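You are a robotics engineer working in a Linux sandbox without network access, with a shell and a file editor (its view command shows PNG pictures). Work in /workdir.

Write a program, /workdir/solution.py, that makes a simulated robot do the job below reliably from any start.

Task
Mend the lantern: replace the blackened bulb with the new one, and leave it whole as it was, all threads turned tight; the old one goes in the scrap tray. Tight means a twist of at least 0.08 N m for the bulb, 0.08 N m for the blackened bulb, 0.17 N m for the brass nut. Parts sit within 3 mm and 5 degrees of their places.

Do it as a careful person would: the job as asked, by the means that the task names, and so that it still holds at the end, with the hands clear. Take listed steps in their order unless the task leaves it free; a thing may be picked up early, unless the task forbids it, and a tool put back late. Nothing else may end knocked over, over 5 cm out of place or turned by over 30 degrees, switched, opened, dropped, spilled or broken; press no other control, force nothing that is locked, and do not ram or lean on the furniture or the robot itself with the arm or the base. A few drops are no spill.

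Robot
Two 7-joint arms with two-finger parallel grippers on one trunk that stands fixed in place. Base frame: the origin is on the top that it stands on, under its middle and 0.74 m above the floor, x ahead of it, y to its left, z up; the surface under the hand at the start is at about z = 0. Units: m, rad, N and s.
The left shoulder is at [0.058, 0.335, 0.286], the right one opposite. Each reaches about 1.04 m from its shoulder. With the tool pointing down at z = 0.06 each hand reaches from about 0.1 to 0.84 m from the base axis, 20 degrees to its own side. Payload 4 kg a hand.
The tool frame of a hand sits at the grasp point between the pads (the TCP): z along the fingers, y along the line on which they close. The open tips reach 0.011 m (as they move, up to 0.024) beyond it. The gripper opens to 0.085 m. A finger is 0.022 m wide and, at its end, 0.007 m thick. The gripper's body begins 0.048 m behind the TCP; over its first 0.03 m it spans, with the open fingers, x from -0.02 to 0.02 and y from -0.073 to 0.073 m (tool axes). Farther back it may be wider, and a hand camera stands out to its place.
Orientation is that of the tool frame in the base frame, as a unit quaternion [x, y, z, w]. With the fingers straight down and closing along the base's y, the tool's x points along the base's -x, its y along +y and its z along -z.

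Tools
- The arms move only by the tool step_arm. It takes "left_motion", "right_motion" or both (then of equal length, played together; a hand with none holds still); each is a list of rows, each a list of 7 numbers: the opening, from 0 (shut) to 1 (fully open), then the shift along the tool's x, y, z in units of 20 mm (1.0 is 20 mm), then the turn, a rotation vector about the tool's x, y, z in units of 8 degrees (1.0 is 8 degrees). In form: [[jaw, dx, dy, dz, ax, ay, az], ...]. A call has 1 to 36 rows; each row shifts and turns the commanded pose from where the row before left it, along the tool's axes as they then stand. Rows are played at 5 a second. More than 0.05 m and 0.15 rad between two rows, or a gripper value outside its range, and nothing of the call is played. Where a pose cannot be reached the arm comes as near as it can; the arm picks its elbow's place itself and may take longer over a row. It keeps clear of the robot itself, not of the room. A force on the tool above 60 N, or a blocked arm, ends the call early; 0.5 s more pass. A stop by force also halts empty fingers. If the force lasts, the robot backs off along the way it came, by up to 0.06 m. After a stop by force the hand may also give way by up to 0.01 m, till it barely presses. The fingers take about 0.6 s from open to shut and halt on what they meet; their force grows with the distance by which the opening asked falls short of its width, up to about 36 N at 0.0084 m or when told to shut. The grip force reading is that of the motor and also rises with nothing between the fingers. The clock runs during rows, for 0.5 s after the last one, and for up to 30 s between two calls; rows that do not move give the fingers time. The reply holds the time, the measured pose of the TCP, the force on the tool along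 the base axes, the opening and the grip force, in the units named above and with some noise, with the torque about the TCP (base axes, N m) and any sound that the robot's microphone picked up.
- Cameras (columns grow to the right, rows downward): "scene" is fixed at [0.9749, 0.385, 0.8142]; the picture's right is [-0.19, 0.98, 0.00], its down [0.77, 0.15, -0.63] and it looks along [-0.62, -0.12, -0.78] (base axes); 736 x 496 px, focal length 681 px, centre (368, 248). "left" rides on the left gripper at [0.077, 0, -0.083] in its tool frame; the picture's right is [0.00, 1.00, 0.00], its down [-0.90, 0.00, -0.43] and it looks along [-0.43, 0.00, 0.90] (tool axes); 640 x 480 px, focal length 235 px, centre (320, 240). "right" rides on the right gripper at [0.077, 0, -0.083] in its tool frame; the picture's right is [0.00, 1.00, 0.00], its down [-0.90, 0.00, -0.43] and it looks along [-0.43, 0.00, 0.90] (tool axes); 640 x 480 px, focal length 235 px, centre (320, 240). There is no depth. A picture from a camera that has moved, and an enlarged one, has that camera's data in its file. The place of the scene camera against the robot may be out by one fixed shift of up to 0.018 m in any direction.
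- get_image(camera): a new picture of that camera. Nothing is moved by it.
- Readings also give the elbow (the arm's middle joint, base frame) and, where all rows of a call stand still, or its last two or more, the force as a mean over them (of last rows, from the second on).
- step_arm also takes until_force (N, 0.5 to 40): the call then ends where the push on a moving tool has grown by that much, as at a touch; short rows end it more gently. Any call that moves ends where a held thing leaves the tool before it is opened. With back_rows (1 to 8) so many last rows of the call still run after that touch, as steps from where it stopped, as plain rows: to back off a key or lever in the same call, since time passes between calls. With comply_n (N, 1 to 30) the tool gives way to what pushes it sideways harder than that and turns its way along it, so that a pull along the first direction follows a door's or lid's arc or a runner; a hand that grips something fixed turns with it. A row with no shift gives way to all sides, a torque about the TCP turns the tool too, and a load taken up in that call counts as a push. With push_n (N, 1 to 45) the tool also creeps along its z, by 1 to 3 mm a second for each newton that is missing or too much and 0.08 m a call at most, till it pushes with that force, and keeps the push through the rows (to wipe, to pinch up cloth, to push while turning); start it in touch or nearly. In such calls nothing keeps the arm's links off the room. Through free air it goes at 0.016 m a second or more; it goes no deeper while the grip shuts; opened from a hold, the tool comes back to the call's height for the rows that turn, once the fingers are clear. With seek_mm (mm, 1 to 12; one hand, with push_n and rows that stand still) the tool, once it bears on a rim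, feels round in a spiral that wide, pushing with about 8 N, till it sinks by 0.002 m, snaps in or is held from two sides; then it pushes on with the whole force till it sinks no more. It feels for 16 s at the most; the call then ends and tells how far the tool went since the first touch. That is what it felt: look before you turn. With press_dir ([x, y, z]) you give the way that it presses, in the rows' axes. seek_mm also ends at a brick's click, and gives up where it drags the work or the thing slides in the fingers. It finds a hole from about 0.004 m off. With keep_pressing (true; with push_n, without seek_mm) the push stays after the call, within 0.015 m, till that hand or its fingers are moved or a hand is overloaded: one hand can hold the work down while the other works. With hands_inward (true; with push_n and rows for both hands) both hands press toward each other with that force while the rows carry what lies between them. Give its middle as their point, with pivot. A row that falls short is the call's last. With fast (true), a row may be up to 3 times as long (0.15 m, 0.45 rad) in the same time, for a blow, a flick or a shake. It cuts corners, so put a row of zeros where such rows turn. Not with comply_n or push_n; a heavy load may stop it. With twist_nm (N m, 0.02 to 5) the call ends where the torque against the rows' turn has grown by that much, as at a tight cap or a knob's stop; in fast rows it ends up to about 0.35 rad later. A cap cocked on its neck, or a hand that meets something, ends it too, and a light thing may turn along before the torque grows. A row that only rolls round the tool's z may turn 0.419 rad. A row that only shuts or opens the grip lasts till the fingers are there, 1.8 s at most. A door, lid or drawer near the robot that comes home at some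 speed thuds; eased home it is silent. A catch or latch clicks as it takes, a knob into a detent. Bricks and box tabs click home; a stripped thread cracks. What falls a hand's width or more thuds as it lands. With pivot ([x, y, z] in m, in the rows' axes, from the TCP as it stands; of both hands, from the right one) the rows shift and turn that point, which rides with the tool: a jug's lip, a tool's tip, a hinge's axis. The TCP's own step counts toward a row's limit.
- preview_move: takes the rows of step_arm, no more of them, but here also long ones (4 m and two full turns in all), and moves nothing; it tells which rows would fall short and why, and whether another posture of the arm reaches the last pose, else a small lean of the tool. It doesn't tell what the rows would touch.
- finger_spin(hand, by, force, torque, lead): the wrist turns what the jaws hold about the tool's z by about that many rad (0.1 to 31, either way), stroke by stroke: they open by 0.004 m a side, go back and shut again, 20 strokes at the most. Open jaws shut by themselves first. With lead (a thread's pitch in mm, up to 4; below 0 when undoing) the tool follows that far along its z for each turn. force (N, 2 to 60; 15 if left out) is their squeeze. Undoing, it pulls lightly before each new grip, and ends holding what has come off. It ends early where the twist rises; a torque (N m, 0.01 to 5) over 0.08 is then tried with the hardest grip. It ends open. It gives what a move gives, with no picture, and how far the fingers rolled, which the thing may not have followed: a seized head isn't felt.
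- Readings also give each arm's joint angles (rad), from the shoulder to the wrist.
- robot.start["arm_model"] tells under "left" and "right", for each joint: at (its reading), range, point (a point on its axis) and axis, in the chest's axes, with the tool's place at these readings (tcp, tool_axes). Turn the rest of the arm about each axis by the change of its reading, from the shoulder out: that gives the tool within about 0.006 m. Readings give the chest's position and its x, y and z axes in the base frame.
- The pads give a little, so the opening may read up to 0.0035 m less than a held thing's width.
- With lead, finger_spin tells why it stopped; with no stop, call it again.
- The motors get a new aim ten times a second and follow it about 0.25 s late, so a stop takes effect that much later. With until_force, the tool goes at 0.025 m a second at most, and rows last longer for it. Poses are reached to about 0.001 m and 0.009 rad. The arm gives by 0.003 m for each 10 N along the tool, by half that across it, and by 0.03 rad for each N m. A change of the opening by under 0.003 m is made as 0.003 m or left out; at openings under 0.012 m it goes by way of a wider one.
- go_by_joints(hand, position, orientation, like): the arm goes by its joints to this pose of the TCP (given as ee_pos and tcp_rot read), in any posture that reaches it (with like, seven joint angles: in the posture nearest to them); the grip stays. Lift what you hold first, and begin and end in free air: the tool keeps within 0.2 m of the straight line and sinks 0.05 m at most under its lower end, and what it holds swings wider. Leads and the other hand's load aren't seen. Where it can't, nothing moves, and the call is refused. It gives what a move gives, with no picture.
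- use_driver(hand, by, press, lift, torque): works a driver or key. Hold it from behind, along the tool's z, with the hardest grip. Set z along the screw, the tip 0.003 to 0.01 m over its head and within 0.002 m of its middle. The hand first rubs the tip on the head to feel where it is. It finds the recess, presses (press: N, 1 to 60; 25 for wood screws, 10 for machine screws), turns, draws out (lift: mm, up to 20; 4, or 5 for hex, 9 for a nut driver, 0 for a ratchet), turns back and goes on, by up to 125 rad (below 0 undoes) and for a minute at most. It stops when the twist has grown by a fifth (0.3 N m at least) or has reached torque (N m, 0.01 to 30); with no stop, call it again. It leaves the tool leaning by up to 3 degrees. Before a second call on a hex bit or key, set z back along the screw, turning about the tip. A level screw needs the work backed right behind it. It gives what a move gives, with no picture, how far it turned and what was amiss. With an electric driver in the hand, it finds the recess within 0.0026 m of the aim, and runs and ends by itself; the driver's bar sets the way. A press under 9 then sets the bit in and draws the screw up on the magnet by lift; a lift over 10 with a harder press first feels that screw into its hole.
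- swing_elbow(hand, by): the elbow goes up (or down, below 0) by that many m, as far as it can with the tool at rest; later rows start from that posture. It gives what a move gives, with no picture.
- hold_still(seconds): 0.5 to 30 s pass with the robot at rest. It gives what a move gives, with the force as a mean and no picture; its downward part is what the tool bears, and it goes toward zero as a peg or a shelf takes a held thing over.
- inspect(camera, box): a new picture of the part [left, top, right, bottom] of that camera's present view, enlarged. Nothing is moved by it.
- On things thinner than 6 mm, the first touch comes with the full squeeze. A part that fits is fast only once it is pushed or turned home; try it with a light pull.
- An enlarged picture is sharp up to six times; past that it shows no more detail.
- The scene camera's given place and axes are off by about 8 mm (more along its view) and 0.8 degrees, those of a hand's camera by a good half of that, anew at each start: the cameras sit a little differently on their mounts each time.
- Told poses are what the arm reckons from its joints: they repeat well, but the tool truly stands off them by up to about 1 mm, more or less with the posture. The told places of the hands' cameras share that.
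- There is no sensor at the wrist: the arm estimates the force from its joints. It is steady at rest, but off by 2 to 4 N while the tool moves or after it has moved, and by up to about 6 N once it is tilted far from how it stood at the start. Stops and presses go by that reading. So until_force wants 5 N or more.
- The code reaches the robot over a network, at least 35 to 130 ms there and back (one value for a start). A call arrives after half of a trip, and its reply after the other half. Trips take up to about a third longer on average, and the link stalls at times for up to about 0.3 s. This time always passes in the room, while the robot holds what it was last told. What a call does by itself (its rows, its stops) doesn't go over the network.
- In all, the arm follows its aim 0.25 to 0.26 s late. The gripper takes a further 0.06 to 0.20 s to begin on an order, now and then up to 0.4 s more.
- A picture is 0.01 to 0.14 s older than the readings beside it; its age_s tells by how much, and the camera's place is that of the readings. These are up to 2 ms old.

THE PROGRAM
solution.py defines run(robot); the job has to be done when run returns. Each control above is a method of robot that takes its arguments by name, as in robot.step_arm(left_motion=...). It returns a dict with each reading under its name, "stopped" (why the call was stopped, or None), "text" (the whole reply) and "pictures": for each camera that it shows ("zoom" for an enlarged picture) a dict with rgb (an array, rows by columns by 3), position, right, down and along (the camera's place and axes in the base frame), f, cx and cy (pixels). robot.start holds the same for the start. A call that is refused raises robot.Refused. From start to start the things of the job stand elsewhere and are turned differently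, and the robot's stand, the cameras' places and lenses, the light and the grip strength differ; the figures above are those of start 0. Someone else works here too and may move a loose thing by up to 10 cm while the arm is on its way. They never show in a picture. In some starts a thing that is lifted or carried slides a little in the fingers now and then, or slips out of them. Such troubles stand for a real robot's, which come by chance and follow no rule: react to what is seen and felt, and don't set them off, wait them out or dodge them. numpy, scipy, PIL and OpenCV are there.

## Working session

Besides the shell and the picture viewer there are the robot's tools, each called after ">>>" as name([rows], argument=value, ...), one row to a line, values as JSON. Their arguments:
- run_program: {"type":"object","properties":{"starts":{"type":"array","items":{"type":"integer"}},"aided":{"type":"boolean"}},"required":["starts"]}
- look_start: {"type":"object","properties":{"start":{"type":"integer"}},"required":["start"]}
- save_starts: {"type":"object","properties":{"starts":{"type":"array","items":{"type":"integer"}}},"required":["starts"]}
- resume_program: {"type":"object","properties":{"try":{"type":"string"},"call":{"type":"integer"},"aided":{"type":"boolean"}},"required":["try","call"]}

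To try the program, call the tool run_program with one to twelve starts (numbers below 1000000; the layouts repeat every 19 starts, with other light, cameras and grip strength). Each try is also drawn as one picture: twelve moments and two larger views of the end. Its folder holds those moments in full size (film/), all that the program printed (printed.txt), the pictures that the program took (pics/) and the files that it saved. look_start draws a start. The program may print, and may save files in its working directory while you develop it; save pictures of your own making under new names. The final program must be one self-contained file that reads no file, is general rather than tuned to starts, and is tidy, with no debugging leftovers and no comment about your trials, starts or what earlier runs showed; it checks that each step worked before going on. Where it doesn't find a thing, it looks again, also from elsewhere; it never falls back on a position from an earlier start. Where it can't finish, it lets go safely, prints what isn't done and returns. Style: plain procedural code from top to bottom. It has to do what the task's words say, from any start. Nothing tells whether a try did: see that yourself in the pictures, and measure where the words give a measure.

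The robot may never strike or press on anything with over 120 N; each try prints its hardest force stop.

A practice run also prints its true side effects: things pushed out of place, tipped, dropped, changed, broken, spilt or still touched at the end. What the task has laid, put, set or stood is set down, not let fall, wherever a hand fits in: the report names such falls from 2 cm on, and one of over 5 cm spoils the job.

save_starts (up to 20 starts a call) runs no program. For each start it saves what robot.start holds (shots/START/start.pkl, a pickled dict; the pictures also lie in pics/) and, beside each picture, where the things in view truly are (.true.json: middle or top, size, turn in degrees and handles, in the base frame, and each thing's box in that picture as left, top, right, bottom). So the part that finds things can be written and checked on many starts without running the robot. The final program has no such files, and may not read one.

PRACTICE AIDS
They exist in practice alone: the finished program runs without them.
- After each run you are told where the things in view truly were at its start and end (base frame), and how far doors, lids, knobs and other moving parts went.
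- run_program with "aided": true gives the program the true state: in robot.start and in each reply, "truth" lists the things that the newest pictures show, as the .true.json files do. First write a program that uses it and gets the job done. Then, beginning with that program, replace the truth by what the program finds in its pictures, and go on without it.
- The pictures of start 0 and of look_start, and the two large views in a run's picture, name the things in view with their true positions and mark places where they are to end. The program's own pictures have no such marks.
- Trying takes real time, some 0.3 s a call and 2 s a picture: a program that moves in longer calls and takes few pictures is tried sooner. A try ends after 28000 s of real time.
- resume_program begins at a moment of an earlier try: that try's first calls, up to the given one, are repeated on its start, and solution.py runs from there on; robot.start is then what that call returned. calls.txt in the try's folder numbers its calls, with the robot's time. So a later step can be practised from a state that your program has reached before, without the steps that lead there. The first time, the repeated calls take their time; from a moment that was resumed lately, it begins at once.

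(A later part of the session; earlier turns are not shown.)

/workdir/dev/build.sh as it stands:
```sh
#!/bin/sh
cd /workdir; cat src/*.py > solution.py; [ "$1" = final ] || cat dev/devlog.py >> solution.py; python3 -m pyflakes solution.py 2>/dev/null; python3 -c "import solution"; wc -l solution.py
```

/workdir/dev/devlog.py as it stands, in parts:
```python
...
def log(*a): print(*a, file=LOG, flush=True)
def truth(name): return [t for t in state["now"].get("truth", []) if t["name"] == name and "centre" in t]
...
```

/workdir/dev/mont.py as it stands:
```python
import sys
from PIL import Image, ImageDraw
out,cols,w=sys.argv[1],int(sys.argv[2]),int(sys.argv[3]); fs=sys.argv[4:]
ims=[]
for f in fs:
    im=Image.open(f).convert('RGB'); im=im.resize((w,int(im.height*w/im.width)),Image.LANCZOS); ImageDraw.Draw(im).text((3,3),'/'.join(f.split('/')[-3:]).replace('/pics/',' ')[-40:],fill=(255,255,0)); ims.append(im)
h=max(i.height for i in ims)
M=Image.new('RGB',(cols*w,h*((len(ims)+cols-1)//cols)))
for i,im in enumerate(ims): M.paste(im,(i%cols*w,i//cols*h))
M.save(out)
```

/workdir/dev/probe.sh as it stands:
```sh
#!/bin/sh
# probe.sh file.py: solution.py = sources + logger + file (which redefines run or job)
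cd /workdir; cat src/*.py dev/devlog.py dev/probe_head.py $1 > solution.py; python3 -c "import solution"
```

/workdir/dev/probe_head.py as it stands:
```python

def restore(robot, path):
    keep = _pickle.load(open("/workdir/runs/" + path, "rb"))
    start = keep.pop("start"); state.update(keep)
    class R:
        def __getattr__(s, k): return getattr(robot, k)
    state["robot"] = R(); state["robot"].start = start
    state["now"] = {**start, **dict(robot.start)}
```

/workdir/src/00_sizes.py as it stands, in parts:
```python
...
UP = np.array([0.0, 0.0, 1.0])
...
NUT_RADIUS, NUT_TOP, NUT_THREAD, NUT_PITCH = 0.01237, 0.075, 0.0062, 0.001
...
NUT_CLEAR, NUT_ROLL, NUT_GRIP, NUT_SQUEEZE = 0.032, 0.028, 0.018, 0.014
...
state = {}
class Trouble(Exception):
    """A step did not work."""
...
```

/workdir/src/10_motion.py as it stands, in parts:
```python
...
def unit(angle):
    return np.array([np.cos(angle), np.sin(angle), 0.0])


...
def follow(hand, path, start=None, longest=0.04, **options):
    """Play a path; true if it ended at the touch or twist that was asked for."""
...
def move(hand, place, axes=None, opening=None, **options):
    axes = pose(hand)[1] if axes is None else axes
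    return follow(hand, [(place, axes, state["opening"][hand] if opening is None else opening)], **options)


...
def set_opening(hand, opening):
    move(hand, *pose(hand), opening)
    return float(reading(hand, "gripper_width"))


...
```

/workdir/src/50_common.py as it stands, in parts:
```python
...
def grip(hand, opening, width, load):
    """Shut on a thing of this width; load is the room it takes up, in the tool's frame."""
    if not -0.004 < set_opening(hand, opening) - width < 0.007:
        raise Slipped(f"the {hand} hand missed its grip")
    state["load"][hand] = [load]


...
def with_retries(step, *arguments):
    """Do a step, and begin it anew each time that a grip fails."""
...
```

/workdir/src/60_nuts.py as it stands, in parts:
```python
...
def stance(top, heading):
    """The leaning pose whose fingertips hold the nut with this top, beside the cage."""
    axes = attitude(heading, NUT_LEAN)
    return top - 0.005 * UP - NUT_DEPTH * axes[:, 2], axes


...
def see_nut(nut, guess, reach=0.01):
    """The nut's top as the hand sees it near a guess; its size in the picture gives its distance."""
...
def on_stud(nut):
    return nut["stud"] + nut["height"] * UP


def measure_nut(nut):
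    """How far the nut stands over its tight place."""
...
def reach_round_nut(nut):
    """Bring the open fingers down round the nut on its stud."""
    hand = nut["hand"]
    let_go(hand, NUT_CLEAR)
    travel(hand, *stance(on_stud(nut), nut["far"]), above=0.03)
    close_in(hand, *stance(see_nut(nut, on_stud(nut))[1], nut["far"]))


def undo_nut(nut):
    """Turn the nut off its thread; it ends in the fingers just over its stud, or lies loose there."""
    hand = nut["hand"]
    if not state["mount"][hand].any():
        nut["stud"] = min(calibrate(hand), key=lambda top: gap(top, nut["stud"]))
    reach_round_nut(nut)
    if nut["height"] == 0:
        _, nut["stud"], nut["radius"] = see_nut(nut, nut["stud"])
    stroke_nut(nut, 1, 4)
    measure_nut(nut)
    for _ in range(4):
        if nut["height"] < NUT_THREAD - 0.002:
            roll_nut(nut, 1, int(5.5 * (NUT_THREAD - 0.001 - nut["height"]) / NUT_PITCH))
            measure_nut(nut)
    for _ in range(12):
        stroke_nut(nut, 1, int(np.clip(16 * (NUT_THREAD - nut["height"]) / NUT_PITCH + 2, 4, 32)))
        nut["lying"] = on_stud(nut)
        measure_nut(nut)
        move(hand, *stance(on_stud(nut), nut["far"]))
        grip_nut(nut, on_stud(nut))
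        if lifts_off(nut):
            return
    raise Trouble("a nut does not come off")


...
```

```bash
cd /workdir; d=$(ls -d runs/*_start218 | tail -1); cut -c1-230 $d/log.txt | head -100
```

```text
[('brass nut', [0.238, -0.315, 0.064], 23.0), ('brass nut', [0.294, -0.436, 0.067], -173.0)] clock: 284.6
left_ee_pos: [0.2839, 0.1043, 0.3788]
left_tcp_rot: [0.924, -0.382, 0.003, 0.001]
left_force: [-1.1, -0.7, -0.4]
left_mean force: [-1.13, -0.75, -0.38]
left_moment: [0.0, -0.33, -0.13]
left_gripper_width: 0.0315
left_finger_force: 0.1
left_joint angles: [1.117, -0.005, 0.332, 1.634, 0.002, 1.506, -0.002]
left_elbow: [0.0649, 0.332, 0.707]
right_ee_pos: [0.2967, -0.4435, 0.0935]
right_tcp_rot: [0.511, 0.85, 0.061, -0.115]
right_force: [0.6, -0.4, -0.1]
right_mean force: [0.63, -0.27, 0.61]
right_moment: [0.33, 0.04, -0.02]
right_gripper_width: 0.0319
right_finger_force: 0.1
right_joint angles: [-1.426, 1.075, -1.48, 2.166, 0.915, 1.215, 1.503]
right_elbow: [0.1021, -0.695, 0.492]
chest position: [-0.0, -0.0001, 0.2859]
chest axes: [[1.0, 0.0, 0.0], [0.0, 1.0, 0.0], [0.0, 0.0, 1.0]]
123 set_opening<let_go<reach_round_nut r t285 296.7 -443.5 93.5 y-62 l15 F[1 0 0] M-0.02 w31.9/0 e-66
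124 keep_elbow_up<mind_posture<travel_to_any r t289 296.7 -443.2 93.4 y-62 l15 F[1 0 0] M-0.11 w31.9/0 e-3 q[-0.6  0.4 -0.1  2.2 -0.1  0.7  2.7] !right hand out of reach, approached as far as the arm can: row 1
126 try_travel<travel_to_any<travel r t291 295.5 -443.4 204.5 y-62 l15 F[ 1  0 -2] M0.00 w31.9/0 e-2 q[-0.7  0.2 -0.1  2.  -0.1  1.1  2.7]
127 try_travel<travel_to_any<travel r t292 295.8 -441.1 218.7 y-87 l15 F[0 0 0] M0.03 w31.9/0 e-1 q[-0.7  0.1 -0.   2.1 -0.2  1.1  2.4]
128 try_travel<travel_to_any<travel r t293 293.9 -440.7 118.3 y-87 l15 F[1 0 1] M0.23 w31.9/0 e-2 q[-0.7  0.3 -0.   2.2 -0.3  0.8  2.5]
129 pic
  = see_nut ([ 0.2946 -0.4356  0.0746], [ 0.2946 -0.4355  0.075 ], 0.01234)
130 close_in<reach_round_nut r t294 295.1 -440.1 118.5 y-87 l15 F[1 0 0] M0.21 w31.9/0 e-2
131 close_in<reach_round_nut r t296 294.8 -440.0 88.1 y-87 l15 F[1 0 0] M-0.03 w31.9/0 e-2
132 pic
  = see_nut ([ 0.2953 -0.436   0.0745], [ 0.2953 -0.4358  0.075 ], 0.01232)
133 _run_code<_run_module_as_main r t297 296.1 -441.5 88.1 y-87 l15 F[-1  0 -2] M-0.24 w31.9/0 e-2
134 _run_code<_run_module_as_main r t298 294.8 -441.4 88.6 y-87 l15 F[-1 -2  0] M-0.12 w24.8/22 e-2
135 _run_code<_run_module_as_main r t299 295.5 -439.4 88.6 y-79 l15 F[-2  0  0] M-0.09 w24.8/22 e-2
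136 _run_code<_run_module_as_main r t300 296.0 -439.6 88.7 y-70 l15 F[-5 -1  1] M-0.17 w24.4/19 e-3
137 _run_code<_run_module_as_main r t301 297.2 -440.5 88.6 y-62 l15 F[-6  0  5] M-0.27 w23.9/19 e-4
138 set_opening<_run_code r t302 297.3 -440.6 88.5 y-62 l15 F[1 0 0] M-0.04 w32.3/0 e-4
139 _run_code<_run_module_as_main r t304 297.2 -441.4 87.9 y-87 l15 F[ 2  1 -1] M0.17 w32.3/0 e-3
140 _run_code<_run_module_as_main r t305 295.0 -440.5 88.3 y-87 l15 F[-2  0 -1] M0.03 w24.8/21 e-2
141 _run_code<_run_module_as_main r t306 295.4 -440.2 88.2 y-79 l15 F[-2  0  0] M0.05 w24.8/21 e-3
142 _run_code<_run_module_as_main r t307 296.1 -440.4 87.9 y-70 l15 F[-3 -1  0] M-0.07 w24.4/20 e-4
143 _run_code<_run_module_as_main r t308 296.6 -439.3 88.3 y-63 l15 F[-5  2 -1] M-0.38 w23.9/19 e-4 {nut1 [ 294 -436   67] y-172 t0 hand[-1.6 -0.6 21.6]}
144 set_opening<_run_code r t309 296.7 -439.4 88.3 y-63 l15 F[ 1  0 -1] M-0.19 w32.3/0 e-4
145 _run_code<_run_module_as_main r t310 298.7 -442.0 89.0 y-87 l15 F[-1 -1 -1] M0.13 w32.3/1 e-3
146 _run_code<_run_module_as_main r t312 294.4 -440.3 88.8 y-87 l15 F[-2  1  0] M0.06 w24.8/21 e-3
147 _run_code<_run_module_as_main r t312 295.5 -439.7 88.4 y-79 l15 F[-3  1  2] M-0.03 w24.8/22 e-3
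148 _run_code<_run_module_as_main r t313 296.4 -440.2 88.2 y-70 l15 F[-8 -1  1] M-0.29 w24.4/20 e-4
149 _run_code<_run_module_as_main r t314 297.5 -441.1 88.3 y-62 l15 F[-6  1  0] M-0.38 w23.9/19 e-5
150 set_opening<_run_code r t316 297.5 -441.1 88.3 y-62 l15 F[ 0  1 -1] M-0.17 w32.3/0 e-5
151 _run_code<_run_module_as_main r t317 298.4 -441.1 88.3 y-86 l15 F[ 1 -1  0] M-0.07 w32.3/0 e-4
152 _run_code<_run_module_as_main r t319 294.9 -440.7 88.4 y-87 l15 F[-2  0  0] M0.06 w24.8/34 e-3
153 _run_code<_run_module_as_main r t320 295.8 -440.3 88.5 y-77 l15 F[-2  0  2] M-0.18 w24.8/34 e-4
154 _run_code<_run_module_as_main r t321 296.7 -440.1 88.3 y-66 l15 F[-4 -1  1] M0.04 w23.9/32 e-5
155 _run_code<_run_module_as_main r t322 297.6 -440.1 88.3 y-55 l15 F[-3 -1  1] M-0.24 w24.4/33 e-6
156 set_opening<_run_code r t324 297.6 -440.1 88.3 y-55 l15 F[1 0 1] M-0.05 w32.3/0 e-6
157 _run_code<_run_module_as_main r t325 297.9 -440.6 88.6 y-86 l15 F[ 1  0 -1] M-0.03 w32.3/0 e-4
158 _run_code<_run_module_as_main r t326 294.6 -440.5 88.4 y-87 l15 F[-1  0 -2] M0.09 w24.8/36 e-4
159 _run_code<_run_module_as_main r t327 295.6 -440.0 88.2 y-77 l15 F[-4  0  0] M-0.13 w24.8/36 e-5 {nut1 [ 294 -436   67] y-171 t0 hand[-1.5 -0.4 21.6]}
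160 _run_code<_run_module_as_main r t328 296.8 -441.0 88.1 y-66 l15 F[-4 -1  1] M-0.05 w23.9/34 e-6
161 _run_code<_run_module_as_main r t329 297.8 -440.1 88.0 y-56 l15 F[-6 -2  0] M-0.47 w24.4/35 e-7
162 set_opening<_run_code r t331 297.7 -440.1 88.0 y-56 l15 F[0 0 0] M-0.11 w32.3/0 e-7
163 _run_code<_run_module_as_main r t333 298.3 -440.6 88.8 y-86 l15 F[ 1  0 -1] M-0.03 w32.3/0 e-5
164 _run_code<_run_module_as_main r t334 294.8 -440.4 88.6 y-87 l15 F[-1 -2  1] M0.01 w24.8/33 e-5
165 _run_code<_run_module_as_main r t335 295.5 -439.9 88.5 y-77 l15 F[-5  0  3] M-0.01 w24.8/34 e-6
166 _run_code<_run_module_as_main r t336 296.6 -440.5 88.3 y-66 l15 F[-4 -1  0] M-0.03 w23.9/31 e-7
167 _run_code<_run_module_as_main r t337 297.6 -440.2 88.0 y-56 l15 F[-4 -2  2] M-0.27 w24.4/32 e-7 {nut1 [ 294 -436   67] y-170 t0 hand[-0.1 -0.5 21.7]}
168 set_opening<_run_code r t338 297.5 -440.2 88.0 y-56 l15 F[0 0 0] M0.05 w32.3/0 e-7
169 _run_code<_run_module_as_main r t340 298.1 -440.5 88.4 y-86 l15 F[ 0  0 -1] M0.08 w32.3/0 e-5
170 _run_code<_run_module_as_main r t341 294.9 -440.8 88.6 y-87 l15 F[-1 -1  0] M0.14 w24.8/33 e-5
171 _run_code<_run_module_as_main r t342 295.5 -440.4 88.3 y-77 l15 F[-3  1  3] M-0.27 w24.8/33 e-6
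172 _run_code<_run_module_as_main r t343 296.7 -439.9 88.4 y-65 l15 F[-5 -2  1] M0.22 w23.9/31 e-7
173 _run_code<_run_module_as_main r t344 297.3 -439.8 88.2 y-56 l15 F[-6 -1  1] M-0.26 w24.4/32 e-8
174 set_opening<_run_code r t346 297.3 -439.9 88.2 y-56 l15 F[0 0 0] M0.05 w32.3/0 e-8 {nut1 [ 294 -436   67] y-169 t0 hand[-0.7 -0.5 21.8]}
175 measure_nut r t347 298.6 -441.5 87.6 y-87 l15 F[0 0 0] M-0.03 w32.3/1 e-6
176 pic
  = see_nut ([ 0.2949 -0.4359  0.0749], [ 0.2949 -0.4359  0.075 ], 0.01231)
  = measure_nut -0.00005
177 stroke_nut<_run_code r t348 296.1 -440.3 88.5 y-86 l15 F[2 0 0] M-0.04 w32.3/0 e-6
178 stroke_nut<_run_code<_run_module_as_main r t358 295.9 -440.1 89.0 y-87 l15 F[ 1  0 -1] M0.14 w31.9/0 e-6
179 measure_nut r t359 295.8 -440.5 88.0 y-87 l15 F[ 2 -1  0] M0.08 w31.9/0 e-6
180 pic
  = see_nut ([ 0.2949 -0.4356  0.0747], [ 0.2949 -0.4355  0.075 ], 0.01229)
  = measure_nut -0.00026
```

```bash
cd /workdir; cat > /tmp/p3.py <<'E'

def run(robot):
    restore(robot, "060_start218/state_122_take_off_nut.pkl")
    state["working"] = "right"; state["opening"]["right"] = NUT_GRIP
    nut = state["nuts"][1]; hand = "right"
    reach_round_nut(nut)
    _, nut["stud"], nut["radius"] = see_nut(nut, nut["stud"])
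    def yaw(): return [t["yaw"] for t in truth("brass nut") if t["centre"][1] < -0.4]
    def group(name, points, down=0.0, shut=NUT_SQUEEZE, count=6, inward=0.0):
        a, t = yaw(), state["now"]["clock"]
        sweep = [stance(on_stud(nut) - down * UP - inward * unit(h), h) for h in np.linspace(*sorted((nut["nearest"], nut["far"])), points)]
        back = [stance(on_stud(nut) - down * UP - inward * unit(h), h) for h in np.linspace(*sorted((nut["nearest"], nut["far"])), 5)][::-1]
        for _ in range(count):
            move(hand, *sweep[0], NUT_CLEAR)
            follow(hand, [(*e, shut) for e in sweep] + [(*e, NUT_CLEAR) for e in back], start=sweep[0])
        print(name, a, yaw(), "%.0f s" % (state["now"]["clock"] - t), "h %.4f" % measure_nut(nut))
    try:
        group("fast", 5); group("slow", 16); group("deep", 5, down=0.002); group("shut", 5, shut=0.0); group("slower", 30, count=4); group("fast", 5)
    except Trouble as e: print(e)
E
dev/probe.sh /tmp/p3.py
```

```text
(no output)
```

>>> resume_program(try="059_start218", call=160, aided=true)

```text
start 218: the program ran to its end; ended at 470 s after 90 calls; force stops 0; side effects: none; picture: runs/062_start218/film.png
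truly, at the start (base frame, m): glass globe middle [0.247, -0.389, 0.103], turned -45.0 degrees; wire cage middle [0.247, -0.389, 0.12], turned -45.0 degrees; bulb middle [0.21, -0.576, 0.016], turned -37.0 degrees; brass nut middle [0.201, -0.342, 0.067], turned -45.0 degrees; brass nut middle [0.294, -0.436, 0.067], turned -45.0 degrees; blackened bulb middle [0.247, -0.389, 0.098], turned -45.0 degrees; scrap tray top [0.517, -0.557, 0.004], turned 155.0 degrees; bulb block middle [0.405, -0.649, 0.012], turned -48.0 degrees; scrap tray middle [0.517, -0.557, 0.015], turned -25.0 degrees; leaflet middle [0.394, -0.202, 0.133], turned -48.0 degrees
truly, at the end (base frame, m): glass globe middle [0.247, -0.389, 0.103], turned -45.0 degrees; wire cage middle [0.248, -0.388, 0.12], turned -45.0 degrees; bulb middle [0.21, -0.576, 0.016], turned -37.0 degrees; brass nut middle [0.238, -0.315, 0.064], turned 23.0 degrees; brass nut middle [0.294, -0.436, 0.067], turned -153.0 degrees; blackened bulb middle [0.247, -0.389, 0.098], turned -45.0 degrees; scrap tray top [0.517, -0.557, 0.004], turned 155.0 degrees; bulb block middle [0.405, -0.649, 0.012], turned -48.0 degrees; leaflet middle [0.394, -0.202, 0.133], turned -48.0 degrees; scrap tray middle [0.517, -0.557, 0.015], turned -25.0 degrees
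fast [-173.0] [-171.0] 24 s h 0.0002
slow [-171.0] [-166.0] 37 s h 0.0003
deep [-166.0] [-164.0] 24 s h 0.0001
shut [-164.0] [-163.0] 24 s h 0.0002
slower [-163.0] [-155.0] 36 s h 0.0001
fast [-155.0] [-153.0] 24 s h 0.0001
```

```bash
cd /workdir; python3 - <<'E'
import sys; sys.path.insert(0,'dev'); from ed import *
sub('60_nuts.py','''def undo_nut(nut):''','''def loosen_nut(nut):
    """Work at a nut that has not risen with slow, wide strokes and the hardest grip."""
    hand, ends = nut["hand"], sorted((nut["nearest"], nut["far"]))
    sweep = [(*stance(on_stud(nut), heading), NUT_SQUEEZE) for heading in np.linspace(*ends, 34)]
    for _ in range(12):
        for _ in range(8):
            move(hand, *sweep[0][:2], NUT_CLEAR)
            follow(hand, sweep, start=sweep[0][:2])
            set_opening(hand, NUT_CLEAR)
        if measure_nut(nut) > 0.0008:
            return
    raise Trouble("a nut is seized")


def undo_nut(nut):''')
sub('60_nuts.py','''/ NUT_PITCH))
            measure_nut(nut)
''','''/ NUT_PITCH))
            if measure_nut(nut) < 0.0006:
                loosen_nut(nut)
''')
E
cat > /tmp/p4.py <<'E'

def run(robot):
    restore(robot, "060_start218/state_122_take_off_nut.pkl")
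    state["working"] = "right"; state["opening"]["right"] = NUT_GRIP
    try: with_retries(take_off_nut, 1); print("done")
    except Trouble as e: print("Stopped", e)
E
dev/probe.sh /tmp/p4.py; python3 - <<'E'
import glob,re
v=[]
for f in glob.glob('/workdir/runs/05[0-3]_*/log.txt'):
    L=open(f).read().split('## take_off_nut')[1:]
    for part in L:
        m=re.findall(r'= measure_nut (-?[\d.]+)',part.split('## ')[0])
        if len(m)>1: v.append(float(m[1]))
v.sort(); print(len(v),v[:6],v[-3:])
E
```

```text
72 [0.00241, 0.00252, 0.00261, 0.00262, 0.00265, 0.00266] [0.00399, 0.00404, 0.00421]
```

>>> resume_program(try="059_start218", call=160, aided=true)

```text
start 218: the program ran to its end; ended at 1154 s after 282 calls; force stops 0; side effects: none; picture: runs/063_start218/film.png
truly, at the start (base frame, m): glass globe middle [0.247, -0.389, 0.103], turned -45.0 degrees; wire cage middle [0.247, -0.389, 0.12], turned -45.0 degrees; bulb middle [0.21, -0.576, 0.016], turned -37.0 degrees; brass nut middle [0.201, -0.342, 0.067], turned -45.0 degrees; brass nut middle [0.294, -0.436, 0.067], turned -45.0 degrees; blackened bulb middle [0.247, -0.389, 0.098], turned -45.0 degrees; scrap tray top [0.517, -0.557, 0.004], turned 155.0 degrees; bulb block middle [0.405, -0.649, 0.012], turned -48.0 degrees; scrap tray middle [0.517, -0.557, 0.015], turned -25.0 degrees; leaflet middle [0.394, -0.202, 0.133], turned -48.0 degrees
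truly, at the end (base frame, m): glass globe middle [0.247, -0.389, 0.103], turned -45.0 degrees; wire cage middle [0.247, -0.388, 0.12], turned -45.0 degrees; bulb middle [0.21, -0.576, 0.016], turned -37.0 degrees; brass nut middle [0.238, -0.315, 0.064], turned 23.0 degrees; brass nut middle [0.256, -0.462, 0.064], turned 61.0 degrees; blackened bulb middle [0.247, -0.389, 0.098], turned -45.0 degrees; scrap tray top [0.517, -0.557, 0.004], turned 155.0 degrees; bulb block middle [0.405, -0.649, 0.012], turned -48.0 degrees; leaflet middle [0.394, -0.202, 0.133], turned -48.0 degrees; scrap tray middle [0.517, -0.557, 0.015], turned -25.0 degrees
done
```

```bash
cd /workdir; d=$(ls -d runs/*_start218 | tail -1); grep -o "{nut1[^}]* y-\?[0-9]*\|measure_nut -\?[0-9.]*$" $d/log.txt | sed 's/{nut1 .*\] //' | tr '\n' ' '
```

```text
y-172 measure_nut -0.00009 measure_nut -0.00004 y-171 y-170 y-169 y-167 y-165 y-163 y-161 y-159 y-157 measure_nut 0.00000 y-154 y-152 y-149 y-147 y-144 y-142 y-140 y-139 y-137 measure_nut 0.00004 y-135 y-133 y-132 y-131 y-130 y-128 y-125 y-123 y-121 measure_nut -0.00014 y-118 y-115 y-112 y-109 y-106 y-104 y-101 y-99 y-98 measure_nut 0.00017 y-96 y-94 y-92 y-90 y-87 y-85 y-82 y-78 measure_nut -0.00006 y-75 y-72 y-69 y-59 y-26 y6 y38 y70 measure_nut 0.00015 y102 y130 y161 y-166 y-134 y-102 y-70 y-38 measure_nut 0.00070 y-8 y20 y52 y85 y117 y149 y-179 y-148 measure_nut 0.00154 y113 y6 y-118 y140 measure_nut 0.00467 y-138 y-60 y31 y117 y-173 y-96 y-53 measure_nut 0.00605 y36 measure_nut 0.00606 y36 y61 y61 
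```

```bash
cd /workdir; dev/build.sh final; rm -f log.txt; cp solution.py old/final_064.py; cp -r src old/src_064; diff old/final_059.py solution.py; grep -c "truth\|pickle\|open(" solution.py
```

```text
1848 solution.py
1123a1124,1137
> def loosen_nut(nut):
>     """Work at a nut that has not risen with slow, wide strokes and the hardest grip."""
>     hand, ends = nut["hand"], sorted((nut["nearest"], nut["far"]))
>     sweep = [(*stance(on_stud(nut), heading), NUT_SQUEEZE) for heading in np.linspace(*ends, 34)]
>     for _ in range(12):
>         for _ in range(8):
>             move(hand, *sweep[0][:2], NUT_CLEAR)
>             follow(hand, sweep, start=sweep[0][:2])
>             set_opening(hand, NUT_CLEAR)
>         if measure_nut(nut) > 0.0008:
>             return
>     raise Trouble("a nut is seized")
> 
> 
1137c1151,1152
<             measure_nut(nut)
---
>             if measure_nut(nut) < 0.0006:
>                 loosen_nut(nut)
0
```

>>> run_program(starts=[226,227,229,230,231,232,233,234,235,236,237,247])

```text
start 226: the program ran to its end; ended at 1331 s after 642 calls; force stops 0; side effects: none; picture: runs/064_start226/film.png
truly, at the start (base frame, m): glass globe middle [0.247, -0.389, 0.103], turned -45.0 degrees; wire cage middle [0.247, -0.389, 0.12], turned -45.0 degrees; bulb middle [0.26, -0.567, 0.016], turned -107.0 degrees; brass nut middle [0.201, -0.342, 0.067], turned -45.0 degrees; brass nut middle [0.294, -0.436, 0.067], turned -45.0 degrees; blackened bulb middle [0.247, -0.389, 0.098], turned -45.0 degrees; scrap tray top [0.535, -0.459, 0.004], turned 136.0 degrees; leaflet middle [0.384, -0.144, 0.133], turned -55.0 degrees; bulb block middle [0.452, -0.574, 0.012], turned -46.0 degrees; scrap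 tray middle [0.535, -0.459, 0.015], turned -44.0 degrees
truly, at the end (base frame, m): glass globe middle [0.249, -0.389, 0.103], turned -45.0 degrees; wire cage middle [0.248, -0.389, 0.12], turned -45.0 degrees; bulb middle [0.247, -0.389, 0.098], turned -77.0 degrees; brass nut middle [0.201, -0.342, 0.067], turned -14.0 degrees; brass nut middle [0.294, -0.436, 0.067], turned -27.0 degrees; blackened bulb middle [0.533, -0.479, 0.021], turned 34.0 degrees; scrap tray top [0.535, -0.459, 0.004], turned 136.0 degrees; bulb block middle [0.452, -0.574, 0.012], turned -46.0 degrees; leaflet middle [0.384, -0.144, 0.133], turned -55.0 degrees; scrap tray middle [0.535, -0.459, 0.015], turned -44.0 degrees
Trying again: a nut does not go onto its stud.
Trying again: a nut does not go onto its stud.
The lantern is mended.

start 227: the program ran to its end; ended at 686 s after 311 calls; force stops 0; side effects: none; picture: runs/064_start227/film.png
truly, at the start (base frame, m): glass globe middle [0.247, -0.389, 0.103], turned -45.0 degrees; wire cage middle [0.247, -0.389, 0.12], turned -45.0 degrees; bulb middle [0.356, -0.714, 0.016], turned -104.0 degrees; brass nut middle [0.201, -0.342, 0.067], turned -45.0 degrees; brass nut middle [0.294, -0.436, 0.067], turned -45.0 degrees; blackened bulb middle [0.247, -0.389, 0.098], turned -45.0 degrees; scrap tray top [0.449, -0.522, 0.004], turned 136.0 degrees; scrap tray middle [0.449, -0.522, 0.015], turned -44.0 degrees; bulb block middle [0.319, -0.625, 0.012], turned -28.0 degrees; leaflet middle [0.52, -0.254, 0.133], turned -38.0 degrees
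truly, at the end (base frame, m): glass globe middle [0.131, -0.037, 0.047], turned 49.0 degrees; wire cage middle [0.558, -0.717, 0.064], turned -128.0 degrees; bulb middle [0.362, -0.675, 0.017], turned 176.0 degrees; brass nut middle [0.238, -0.315, 0.064], turned -168.0 degrees; brass nut middle [0.258, -0.462, 0.064], turned -171.0 degrees; blackened bulb middle [0.44, -0.513, 0.02], turned -55.0 degrees; scrap tray top [0.449, -0.522, 0.004], turned 136.0 degrees; scrap tray middle [0.449, -0.522, 0.015], turned -44.0 degrees; bulb block middle [0.319, -0.625, 0.012], turned -28.0 degrees; leaflet middle [0.52, -0.254, 0.133], turned -38.0 degrees
Trying again: the right hand lost what it held.
Stopped: the right hand finds no clear way. Not done: screwing the new bulb tight, putting back the globe, putting back the cage, screwing the far nut tight, screwing the near nut tight.

start 229: the program ran to its end; ended at 1291 s after 605 calls; force stops 0; side effects: none; picture: runs/064_start229/film.png
truly, at the start (base frame, m): glass globe middle [0.247, -0.389, 0.103], turned -45.0 degrees; wire cage middle [0.247, -0.389, 0.12], turned -45.0 degrees; bulb middle [0.363, -0.708, 0.016], turned -67.0 degrees; brass nut middle [0.201, -0.342, 0.067], turned -45.0 degrees; brass nut middle [0.294, -0.436, 0.067], turned -45.0 degrees; blackened bulb middle [0.247, -0.389, 0.098], turned -45.0 degrees; scrap tray top [0.439, -0.519, 0.004], turned 121.0 degrees; leaflet middle [0.56, -0.22, 0.133], turned -41.0 degrees; scrap tray middle [0.439, -0.519, 0.015], turned -59.0 degrees; bulb block middle [0.291, -0.6, 0.012], turned -41.0 degrees
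truly, at the end (base frame, m): glass globe middle [0.247, -0.389, 0.103], turned -45.0 degrees; wire cage middle [0.248, -0.39, 0.12], turned -45.0 degrees; bulb middle [0.247, -0.389, 0.098], turned 88.0 degrees; brass nut middle [0.201, -0.342, 0.067], turned -3.0 degrees; brass nut middle [0.294, -0.436, 0.067], turned 8.0 degrees; blackened bulb middle [0.435, -0.52, 0.021], turned 118.0 degrees; scrap tray top [0.439, -0.519, 0.004], turned 121.0 degrees; scrap tray middle [0.439, -0.519, 0.015], turned -59.0 degrees; leaflet middle [0.56, -0.22, 0.133], turned -41.0 degrees; bulb block middle [0.291, -0.6, 0.012], turned -41.0 degrees
Trying again: the new bulb has been moved.
The lantern is mended.

start 230: the program ran to its end; ended at 1260 s after 578 calls; force stops 0; side effects: none; picture: runs/064_start230/film.png
truly, at the start (base frame, m): glass globe middle [0.247, -0.389, 0.103], turned -45.0 degrees; wire cage middle [0.247, -0.389, 0.12], turned -45.0 degrees; bulb middle [0.359, -0.549, 0.016], turned -19.0 degrees; brass nut middle [0.201, -0.342, 0.067], turned -45.0 degrees; brass nut middle [0.294, -0.436, 0.067], turned -45.0 degrees; blackened bulb middle [0.247, -0.389, 0.098], turned -45.0 degrees; scrap tray top [0.493, -0.608, 0.004], turned 137.0 degrees; leaflet middle [0.39, -0.189, 0.133], turned -55.0 degrees; scrap tray middle [0.493, -0.608, 0.015], turned -43.0 degrees; bulb block middle [0.267, -0.618, 0.012], turned -44.0 degrees
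truly, at the end (base frame, m): glass globe middle [0.247, -0.389, 0.103], turned -45.0 degrees; wire cage middle [0.247, -0.388, 0.12], turned -45.0 degrees; bulb middle [0.247, -0.389, 0.098], turned -114.0 degrees; brass nut middle [0.201, -0.342, 0.067], turned 58.0 degrees; brass nut middle [0.294, -0.436, 0.067], turned 45.0 degrees; blackened bulb middle [0.483, -0.593, 0.02], turned -43.0 degrees; scrap tray top [0.493, -0.608, 0.004], turned 137.0 degrees; bulb block middle [0.267, -0.618, 0.012], turned -44.0 degrees; scrap tray middle [0.493, -0.608, 0.015], turned -43.0 degrees; leaflet middle [0.39, -0.189, 0.133], turned -55.0 degrees
The lantern is mended.

start 231: the program ran to its end; ended at 1328 s after 587 calls; force stops 0; side effects: none; picture: runs/064_start231/film.png
truly, at the start (base frame, m): glass globe middle [0.247, -0.389, 0.103], turned -45.0 degrees; wire cage middle [0.247, -0.389, 0.12], turned -45.0 degrees; bulb middle [0.311, -0.692, 0.016], turned -134.0 degrees; brass nut middle [0.201, -0.342, 0.067], turned -45.0 degrees; brass nut middle [0.294, -0.436, 0.067], turned -45.0 degrees; blackened bulb middle [0.247, -0.389, 0.098], turned -45.0 degrees; scrap tray top [0.525, -0.533, 0.004], turned 103.0 degrees; leaflet middle [0.406, -0.124, 0.133], turned -38.0 degrees; bulb block middle [0.38, -0.641, 0.012], turned -50.0 degrees; scrap tray middle [0.525, -0.533, 0.015], turned -77.0 degrees
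truly, at the end (base frame, m): glass globe middle [0.248, -0.389, 0.103], turned -46.0 degrees; wire cage middle [0.249, -0.389, 0.12], turned -45.0 degrees; bulb middle [0.247, -0.389, 0.098], turned -102.0 degrees; brass nut middle [0.201, -0.342, 0.067], turned 166.0 degrees; brass nut middle [0.294, -0.436, 0.067], turned 54.0 degrees; blackened bulb middle [0.537, -0.54, 0.02], turned 126.0 degrees; scrap tray top [0.525, -0.533, 0.004], turned 103.0 degrees; bulb block middle [0.38, -0.641, 0.012], turned -50.0 degrees; leaflet middle [0.406, -0.124, 0.133], turned -38.0 degrees; scrap tray middle [0.525, -0.533, 0.015], turned -77.0 degrees
The lantern is mended.

start 232: the program ran to its end; ended at 1284 s after 573 calls; force stops 0; side effects: none; picture: runs/064_start232/film.png
truly, at the start (base frame, m): glass globe middle [0.247, -0.389, 0.103], turned -45.0 degrees; wire cage middle [0.247, -0.389, 0.12], turned -45.0 degrees; bulb middle [0.425, -0.669, 0.016], turned -6.0 degrees; brass nut middle [0.201, -0.342, 0.067], turned -45.0 degrees; brass nut middle [0.294, -0.436, 0.067], turned -45.0 degrees; blackened bulb middle [0.247, -0.389, 0.098], turned -45.0 degrees; scrap tray top [0.463, -0.517, 0.004], turned 140.0 degrees; leaflet middle [0.418, -0.147, 0.133], turned -56.0 degrees; scrap tray middle [0.463, -0.517, 0.015], turned -40.0 degrees; bulb block middle [0.299, -0.57, 0.012], turned -82.0 degrees
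truly, at the end (base frame, m): glass globe middle [0.248, -0.389, 0.103], turned -48.0 degrees; wire cage middle [0.248, -0.39, 0.12], turned -45.0 degrees; bulb middle [0.247, -0.389, 0.098], turned -108.0 degrees; brass nut middle [0.201, -0.342, 0.067], turned -43.0 degrees; brass nut middle [0.294, -0.436, 0.067], turned 60.0 degrees; blackened bulb middle [0.458, -0.502, 0.02], turned -58.0 degrees; scrap tray top [0.463, -0.517, 0.004], turned 140.0 degrees; bulb block middle [0.299, -0.57, 0.012], turned -82.0 degrees; scrap tray middle [0.463, -0.517, 0.015], turned -40.0 degrees; leaflet middle [0.418, -0.147, 0.133], turned -56.0 degrees
The lantern is mended.

start 233: the program ran to its end; ended at 1250 s after 561 calls; force stops 0; side effects: none; picture: runs/064_start233/film.png
truly, at the start (base frame, m): glass globe middle [0.247, -0.389, 0.103], turned -45.0 degrees; wire cage middle [0.247, -0.389, 0.12], turned -45.0 degrees; bulb middle [0.383, -0.488, 0.016], turned -91.0 degrees; brass nut middle [0.201, -0.342, 0.067], turned -45.0 degrees; brass nut middle [0.294, -0.436, 0.067], turned -45.0 degrees; blackened bulb middle [0.247, -0.389, 0.098], turned -45.0 degrees; scrap tray top [0.527, -0.559, 0.004], turned 139.0 degrees; leaflet middle [0.346, -0.12, 0.133], turned -51.0 degrees; scrap tray middle [0.527, -0.559, 0.015], turned -41.0 degrees; bulb block middle [0.234, -0.609, 0.012], turned -45.0 degrees
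truly, at the end (base frame, m): glass globe middle [0.248, -0.389, 0.103], turned -45.0 degrees; wire cage middle [0.247, -0.388, 0.12], turned -45.0 degrees; bulb middle [0.247, -0.389, 0.098], turned -68.0 degrees; brass nut middle [0.201, -0.342, 0.067], turned 117.0 degrees; brass nut middle [0.294, -0.436, 0.067], turned 98.0 degrees; blackened bulb middle [0.536, -0.564, 0.021], turned -66.0 degrees; scrap tray top [0.527, -0.559, 0.004], turned 139.0 degrees; leaflet middle [0.346, -0.12, 0.133], turned -51.0 degrees; bulb block middle [0.234, -0.609, 0.012], turned -45.0 degrees; scrap tray middle [0.527, -0.559, 0.015], turned -41.0 degrees
The lantern is mended.

start 234: the program ran to its end; ended at 1459 s after 717 calls; force stops 0; side effects: none; picture: runs/064_start234/film.png
truly, at the start (base frame, m): glass globe middle [0.389, 0.248, 0.103], turned 45.0 degrees; wire cage middle [0.389, 0.248, 0.12], turned 45.0 degrees; bulb middle [0.61, 0.212, 0.016], turned -99.0 degrees; brass nut middle [0.342, 0.201, 0.067], turned 45.0 degrees; brass nut middle [0.436, 0.294, 0.067], turned 45.0 degrees; blackened bulb middle [0.389, 0.248, 0.098], turned 45.0 degrees; scrap tray top [0.515, 0.459, 0.004], turned -150.0 degrees; leaflet middle [0.253, 0.561, 0.133], turned 55.0 degrees; scrap tray middle [0.515, 0.459, 0.015], turned 30.0 degrees; bulb block middle [0.651, 0.395, 0.012], turned 68.0 degrees
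truly, at the end (base frame, m): glass globe middle [0.388, 0.248, 0.103], turned 44.0 degrees; wire cage middle [0.39, 0.248, 0.12], turned 45.0 degrees; bulb middle [0.389, 0.248, 0.098], turned -81.0 degrees; brass nut middle [0.342, 0.201, 0.067], turned -166.0 degrees; brass nut middle [0.436, 0.294, 0.067], turned 106.0 degrees; blackened bulb middle [0.517, 0.457, 0.021], turned 30.0 degrees; scrap tray top [0.515, 0.459, 0.004], turned -150.0 degrees; leaflet middle [0.253, 0.561, 0.133], turned 55.0 degrees; scrap tray middle [0.515, 0.459, 0.015], turned 30.0 degrees
Trying again: the new bulb has to be laid where it is easier to take.
Trying again: the cage has slid or swung in the fingers.
The lantern is mended.

start 235: the program ran to its end; ended at 1217 s after 567 calls; force stops 0; side effects: none; picture: runs/064_start235/film.png
truly, at the start (base frame, m): glass globe middle [0.247, -0.389, 0.103], turned -45.0 degrees; wire cage middle [0.247, -0.389, 0.12], turned -45.0 degrees; bulb middle [0.229, -0.595, 0.016], turned 74.0 degrees; brass nut middle [0.201, -0.342, 0.067], turned -45.0 degrees; brass nut middle [0.294, -0.436, 0.067], turned -45.0 degrees; blackened bulb middle [0.247, -0.389, 0.098], turned -45.0 degrees; scrap tray top [0.523, -0.555, 0.004], turned 142.0 degrees; leaflet middle [0.477, -0.215, 0.133], turned -53.0 degrees; bulb block middle [0.392, -0.625, 0.012], turned -27.0 degrees; scrap tray middle [0.523, -0.555, 0.015], turned -38.0 degrees
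truly, at the end (base frame, m): glass globe middle [0.248, -0.389, 0.103], turned -45.0 degrees; wire cage middle [0.247, -0.389, 0.12], turned -45.0 degrees; bulb middle [0.247, -0.389, 0.098], turned -89.0 degrees; brass nut middle [0.201, -0.342, 0.067], turned -43.0 degrees; brass nut middle [0.294, -0.436, 0.067], turned 23.0 degrees; blackened bulb middle [0.516, -0.554, 0.021], turned 102.0 degrees; scrap tray top [0.523, -0.555, 0.004], turned 142.0 degrees; bulb block middle [0.392, -0.625, 0.012], turned -27.0 degrees; scrap tray middle [0.523, -0.555, 0.015], turned -38.0 degrees; leaflet middle [0.477, -0.215, 0.133], turned -53.0 degrees
The lantern is mended.

start 236: the program ran to its end; ended at 100 s after 85 calls; force stops 0; side effects: none; picture: runs/064_start236/film.png
truly, at the start (base frame, m): glass globe middle [0.247, -0.389, 0.103], turned -45.0 degrees; wire cage middle [0.247, -0.389, 0.12], turned -45.0 degrees; bulb middle [0.276, -0.586, 0.016], turned 62.0 degrees; brass nut middle [0.201, -0.342, 0.067], turned -45.0 degrees; brass nut middle [0.294, -0.436, 0.067], turned -45.0 degrees; blackened bulb middle [0.247, -0.389, 0.098], turned -45.0 degrees; scrap tray top [0.521, -0.461, 0.004], turned 111.0 degrees; leaflet middle [0.38, -0.1, 0.133], turned -50.0 degrees; bulb block middle [0.342, -0.681, 0.012], turned -43.0 degrees; scrap tray middle [0.521, -0.461, 0.015], turned -69.0 degrees
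truly, at the end (base frame, m): glass globe middle [0.247, -0.389, 0.103], turned -45.0 degrees; wire cage middle [0.248, -0.389, 0.12], turned -45.0 degrees; bulb middle [0.276, -0.586, 0.016], turned 62.0 degrees; brass nut middle [0.201, -0.342, 0.067], turned 139.0 degrees; brass nut middle [0.294, -0.436, 0.067], turned -45.0 degrees; blackened bulb middle [0.247, -0.389, 0.098], turned -45.0 degrees; scrap tray top [0.521, -0.461, 0.004], turned 111.0 degrees; leaflet middle [0.38, -0.1, 0.133], turned -50.0 degrees; bulb block middle [0.342, -0.681, 0.012], turned -43.0 degrees; scrap tray middle [0.521, -0.461, 0.015], turned -69.0 degrees
Trying again: the left hand lost what it held.
Stopped: the left hand finds no clear way. Not done: taking off the near nut, taking off the far nut, taking off the cage, taking off the globe, laying the blackened bulb in the tray, screwing the new bulb tight, putting back the globe, putting back the cage, screwing the far nut tight, screwing the near nut tight.

start 237: the program ran to its end; ended at 1380 s after 620 calls; force stops 0; side effects: none; picture: runs/064_start237/film.png
truly, at the start (base frame, m): glass globe middle [0.247, -0.389, 0.103], turned -45.0 degrees; wire cage middle [0.247, -0.389, 0.12], turned -45.0 degrees; bulb middle [0.21, -0.576, 0.016], turned -37.0 degrees; brass nut middle [0.201, -0.342, 0.067], turned -45.0 degrees; brass nut middle [0.294, -0.436, 0.067], turned -45.0 degrees; blackened bulb middle [0.247, -0.389, 0.098], turned -45.0 degrees; scrap tray top [0.517, -0.557, 0.004], turned 155.0 degrees; leaflet middle [0.394, -0.202, 0.133], turned -48.0 degrees; scrap tray middle [0.517, -0.557, 0.015], turned -25.0 degrees; bulb block middle [0.405, -0.649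, 0.012], turned -48.0 degrees
truly, at the end (base frame, m): glass globe middle [0.248, -0.389, 0.103], turned -45.0 degrees; wire cage middle [0.248, -0.389, 0.12], turned -45.0 degrees; bulb middle [0.247, -0.389, 0.098], turned -31.0 degrees; brass nut middle [0.201, -0.342, 0.067], turned 96.0 degrees; brass nut middle [0.294, -0.436, 0.067], turned -2.0 degrees; blackened bulb middle [0.506, -0.547, 0.02], turned -69.0 degrees; scrap tray top [0.517, -0.557, 0.004], turned 155.0 degrees; leaflet middle [0.394, -0.202, 0.133], turned -48.0 degrees; bulb block middle [0.405, -0.649, 0.012], turned -48.0 degrees; scrap tray middle [0.517, -0.557, 0.015], turned -25.0 degrees
Trying again: the new bulb has to be laid where it is easier to take.
The lantern is mended.

start 247: the program ran to its end; ended at 1214 s after 575 calls; force stops 0; side effects: none; picture: runs/064_start247/film.png
truly, at the start (base frame, m): glass globe middle [0.389, 0.248, 0.103], turned 45.0 degrees; wire cage middle [0.389, 0.248, 0.12], turned 45.0 degrees; bulb middle [0.488, 0.386, 0.016], turned 7.0 degrees; brass nut middle [0.342, 0.201, 0.067], turned 45.0 degrees; brass nut middle [0.436, 0.294, 0.067], turned 45.0 degrees; blackened bulb middle [0.389, 0.248, 0.098], turned 45.0 degrees; scrap tray top [0.567, 0.527, 0.004], turned -126.0 degrees; scrap tray middle [0.567, 0.527, 0.015], turned 54.0 degrees; leaflet middle [0.277, 0.534, 0.133], turned 40.0 degrees; bulb block middle [0.565, 0.313, 0.012], turned 70.0 degrees
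truly, at the end (base frame, m): glass globe middle [0.39, 0.247, 0.103], turned 44.0 degrees; wire cage middle [0.39, 0.248, 0.12], turned 45.0 degrees; bulb middle [0.389, 0.248, 0.098], turned -58.0 degrees; brass nut middle [0.342, 0.201, 0.067], turned 107.0 degrees; brass nut middle [0.436, 0.294, 0.067], turned 169.0 degrees; blackened bulb middle [0.567, 0.517, 0.021], turned -13.0 degrees; scrap tray top [0.567, 0.527, 0.004], turned -126.0 degrees; leaflet middle [0.277, 0.534, 0.133], turned 40.0 degrees; scrap tray middle [0.567, 0.527, 0.015], turned 54.0 degrees
Trying again: the globe has been moved.
The lantern is mended.
```

```bash
cd /workdir; D=runs/064_start236; awk 'NR>55 {printf "%s:%s:%s ", $1,$2,substr($4,1,7)}' $D/calls.txt; echo; ls $D/pics | grep png | tr '\n' ' '; echo; D=runs/064_start227; awk 'NR>280 {printf "%s:%s:%s ", $1,$2,substr($4,1,7)}' $D/calls.txt; echo; ls $D/pics | grep png | tail -8 | tr '\n' ' '; python3 dev/mont.py /tmp/a.png 3 500 $(ls runs/064_start236/pics/*zoom.png | tail -2) $(ls runs/064_start236/film/* | tail -1) $(ls runs/064_start227/pics/*zoom.png | tail -3); awk '/## take_off_nut/{n++} n==1' runs/060_start218/log.txt | cut -c1-200 | sed -n 1,40p
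```

```text
56:52.5:preview 57:53.9:step_ar 58:54.0:inspect 59:55.5:step_ar 60:55.6:preview 61:60.0:step_ar 62:61.1:step_ar 63:61.2:inspect 64:62.2:step_ar 65:64.1:step_ar 66:64.1:inspect 67:64.9:step_ar 68:80.9:step_ar 69:81.7:step_ar 70:81.8:inspect 71:83.2:step_ar 72:84.6:step_ar 73:86.2:hold_st 74:87.5:step_ar 75:87.5:preview 76:87.6:preview 77:87.7:preview 78:87.7:preview 79:87.8:preview 80:89.6:step_ar 81:89.7:preview 82:90.7:step_ar 83:96.2:step_ar 84:96.3:preview 85:99.7:step_ar 
000_left.png 000_right.png 000_scene.png 010_scene.png 011_left.png 012_right.png 017_right.png 018_zoom.png 022_zoom.png 025_zoom.png 028_zoom.png 032_zoom.png 035_zoom.png 038_right.png 042_right.png 045_right.png 051_zoom.png 055_zoom.png 058_zoom.png 062_zoom.png 065_zoom.png 071_zoom.png 074_zoom.png 079_zoom.png 
281:651.0:preview 282:652.9:step_ar 283:653.0:inspect 284:655.3:preview 285:657.5:step_ar 286:658.3:step_ar 287:658.4:inspect 288:659.2:step_ar 289:661.3:step_ar 290:663.0:step_ar 291:665.0:step_ar 292:665.2:preview 293:666.0:step_ar 294:666.6:step_ar 295:668.2:hold_st 296:669.2:step_ar 297:669.3:preview 298:671.5:step_ar 299:671.7:inspect 300:673.6:preview 301:675.0:step_ar 302:675.1:inspect 303:675.3:preview 304:677.1:step_ar 305:677.1:inspect 306:678.9:preview 307:679.9:step_ar 308:680.0:inspect 309:682.9:step_ar 310:683.0:preview 311:685.7:step_ar 
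313_right.png 322_right.png 326_zoom.png 330_zoom.png 343_zoom.png 346_zoom.png 349_zoom.png 352_zoom.png ## take_off_nut at call 41 t36
43 command<try_travel<travel_to_any r t40 322.9 -893.1 220.1 y115 l1 F[ 1  0 -1] M-0.02 w85.3/0 e-35
45 command<try_travel<calibrate l t43 214.3 -259.9 340.4 y45 l0 F[0 1 0] M-0.14 w85.3/0 e1
46 pic
48 command<try_travel<calibrate l t46 225.2 -307.1 241.1 y45 l0 F[-2  0 -2] M-0.22 w85.3/0 e2
49 pic
51 command<try_travel<calibrate l t49 225.8 -308.0 239.3 y135 l0 F[-1 -3  0] M0.06 w85.3/0 e-9
52 pic
54 command<try_travel<calibrate l t52 226.0 -308.1 240.2 y-135 l0 F[-1  0  0] M-0.13 w85.3/0 e-21
55 pic
57 command<try_travel<calibrate l t54 214.2 -260.0 340.1 y-135 l0 F[-1 -1  0] M-0.13 w85.3/0 e-20
58 pic
  = solve_mount ([-0.0056  0.0004  0.0042 -0.0087 -0.0045 -0.0043], ([ 0.1999 -0.343   0.075 ], [ 0.2934 -0.4362  0.075 ]), 0.00007)
59 command<set_opening<let_go l t56 214.3 -260.0 339.6 y-135 l0 F[-1 -1  0] M-0.14 w31.5/0 e-20
61 command<try_travel<travel_to_any l t60 199.1 -338.6 207.6 y93 l15 F[-1  1 -1] M-0.07 w31.5/0 e0
62 command<try_travel<travel_to_any l t61 199.3 -338.6 117.7 y93 l15 F[-3  1  0] M-0.04 w31.5/0 e1
63 pic
  = see_nut ([ 0.1997 -0.3421  0.0746], [ 0.1998 -0.3422  0.075 ], 0.01234)
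64 command<close_in<reach_round_nut l t62 200.2 -337.2 118.6 y93 l15 F[-3  0  0] M-0.02 w31.5/0 e1
65 command<close_in<reach_round_nut l t64 199.2 -337.1 87.9 y93 l15 F[-2  0  1] M-0.03 w31.5/0 e1
66 pic
  = see_nut ([ 0.1998 -0.3422  0.0748], [ 0.1998 -0.3422  0.075 ], 0.01235)
67 command<stroke_nut<undo_nut l t65 199.0 -337.0 87.7 y93 l15 F[-1  0  1] M-0.06 w31.5/0 e1
68 command<stroke_nut<undo_nut l t75 199.4 -337.8 88.8 y93 l15 F[-2  0 -1] M-0.13 w31.9/0 e1 {nut0 [ 201 -342   67] y29 t0 hand[-1.6 -1.3 22.2]}
69 command<measure_nut<undo_nut l t75 199.6 -336.8 87.7 y93 l15 F[-2 -1  0] M-0.05 w31.9/0 e1
70 pic
  = see_nut ([ 0.1996 -0.3424  0.0751], [ 0.1996 -0.3423  0.075 ], 0.01236)
  = measure_nut 0.00008
71 command<roll_nut<undo_nut l t77 198.1 -336.9 88.8 y109 l15 F[ 0  0 -2] M-0.07 w31.9/0 e-5
72 command<roll_nut<undo_nut l t78 195.5 -329.4 88.5 y110 l15 F[-2  0 -1] M-0.03 w27.9/0 e-5
73 command<roll_nut<undo_nut l t85 194.6 -329.5 88.4 y110 l15 F[ 0 -1  0] M-0.10 w27.9/0 e-5 {nut0 [ 201 -342   68] y-176 t0 hand[ 8.2 -1.8 23.3]}
74 command<roll_nut<undo_nut l t86 195.9 -329.1 88.4 y110 l15 F[-1 -1  0] M-0.12 w27.9/0 e-4
75 command<roll_nut<undo_nut l t93 195.0 -328.8 88.0 y110 l15 F[ 0 -2 -1] M-0.17 w27.9/0 e-5 {nut0 [ 201 -342   68] y21 t0 hand[ 8.8 -1.3 23.1]}
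76 command<roll_nut<undo_nut l t94 195.4 -329.5 88.5 y110 l15 F[ 0 -1 -2] M-0.19 w27.9/0 e-5
77 command<roll_nut<undo_nut l t100 194.9 -329.3 88.4 y110 l15 F[-2 -1  0] M-0.08 w27.9/0 e-4 {nut0 [ 201 -342   69] y-149 t0 hand[ 8.5 -1.5 22.4]}
78 command<roll_nut<undo_nut l t101 195.3 -329.4 88.4 y110 l15 F[-2 -1  0] M-0.08 w27.9/0 e-4
79 command<roll_nut<undo_nut l t108 194.9 -329.3 88.9 y110 l15 F[-2 -2 -1] M-0.01 w27.9/0 e-5 {nut0 [ 201 -342   69] y34 t0 hand[ 8.3 -1.4 22.9]}
80 command<roll_nut<undo_nut l t109 195.9 -328.9 88.9 y110 l15 F[-2 -2  0] M-0.01 w27.9/0 e-5
81 command<roll_nut<undo_nut l t116 195.2 -328.7 87.7 y110 l15 F[ 0 -2 -1] M-0.15 w27.9/0 e-5 {nut0 [ 201 -342   70] y-146 t0 hand[ 9.4 -1.  20.8]}
82 command<roll_nut<undo_nut l t117 196.3 -329.9 89.3 y110 l15 F[-1 -1 -1] M-0.13 w27.9/0 e-5
```

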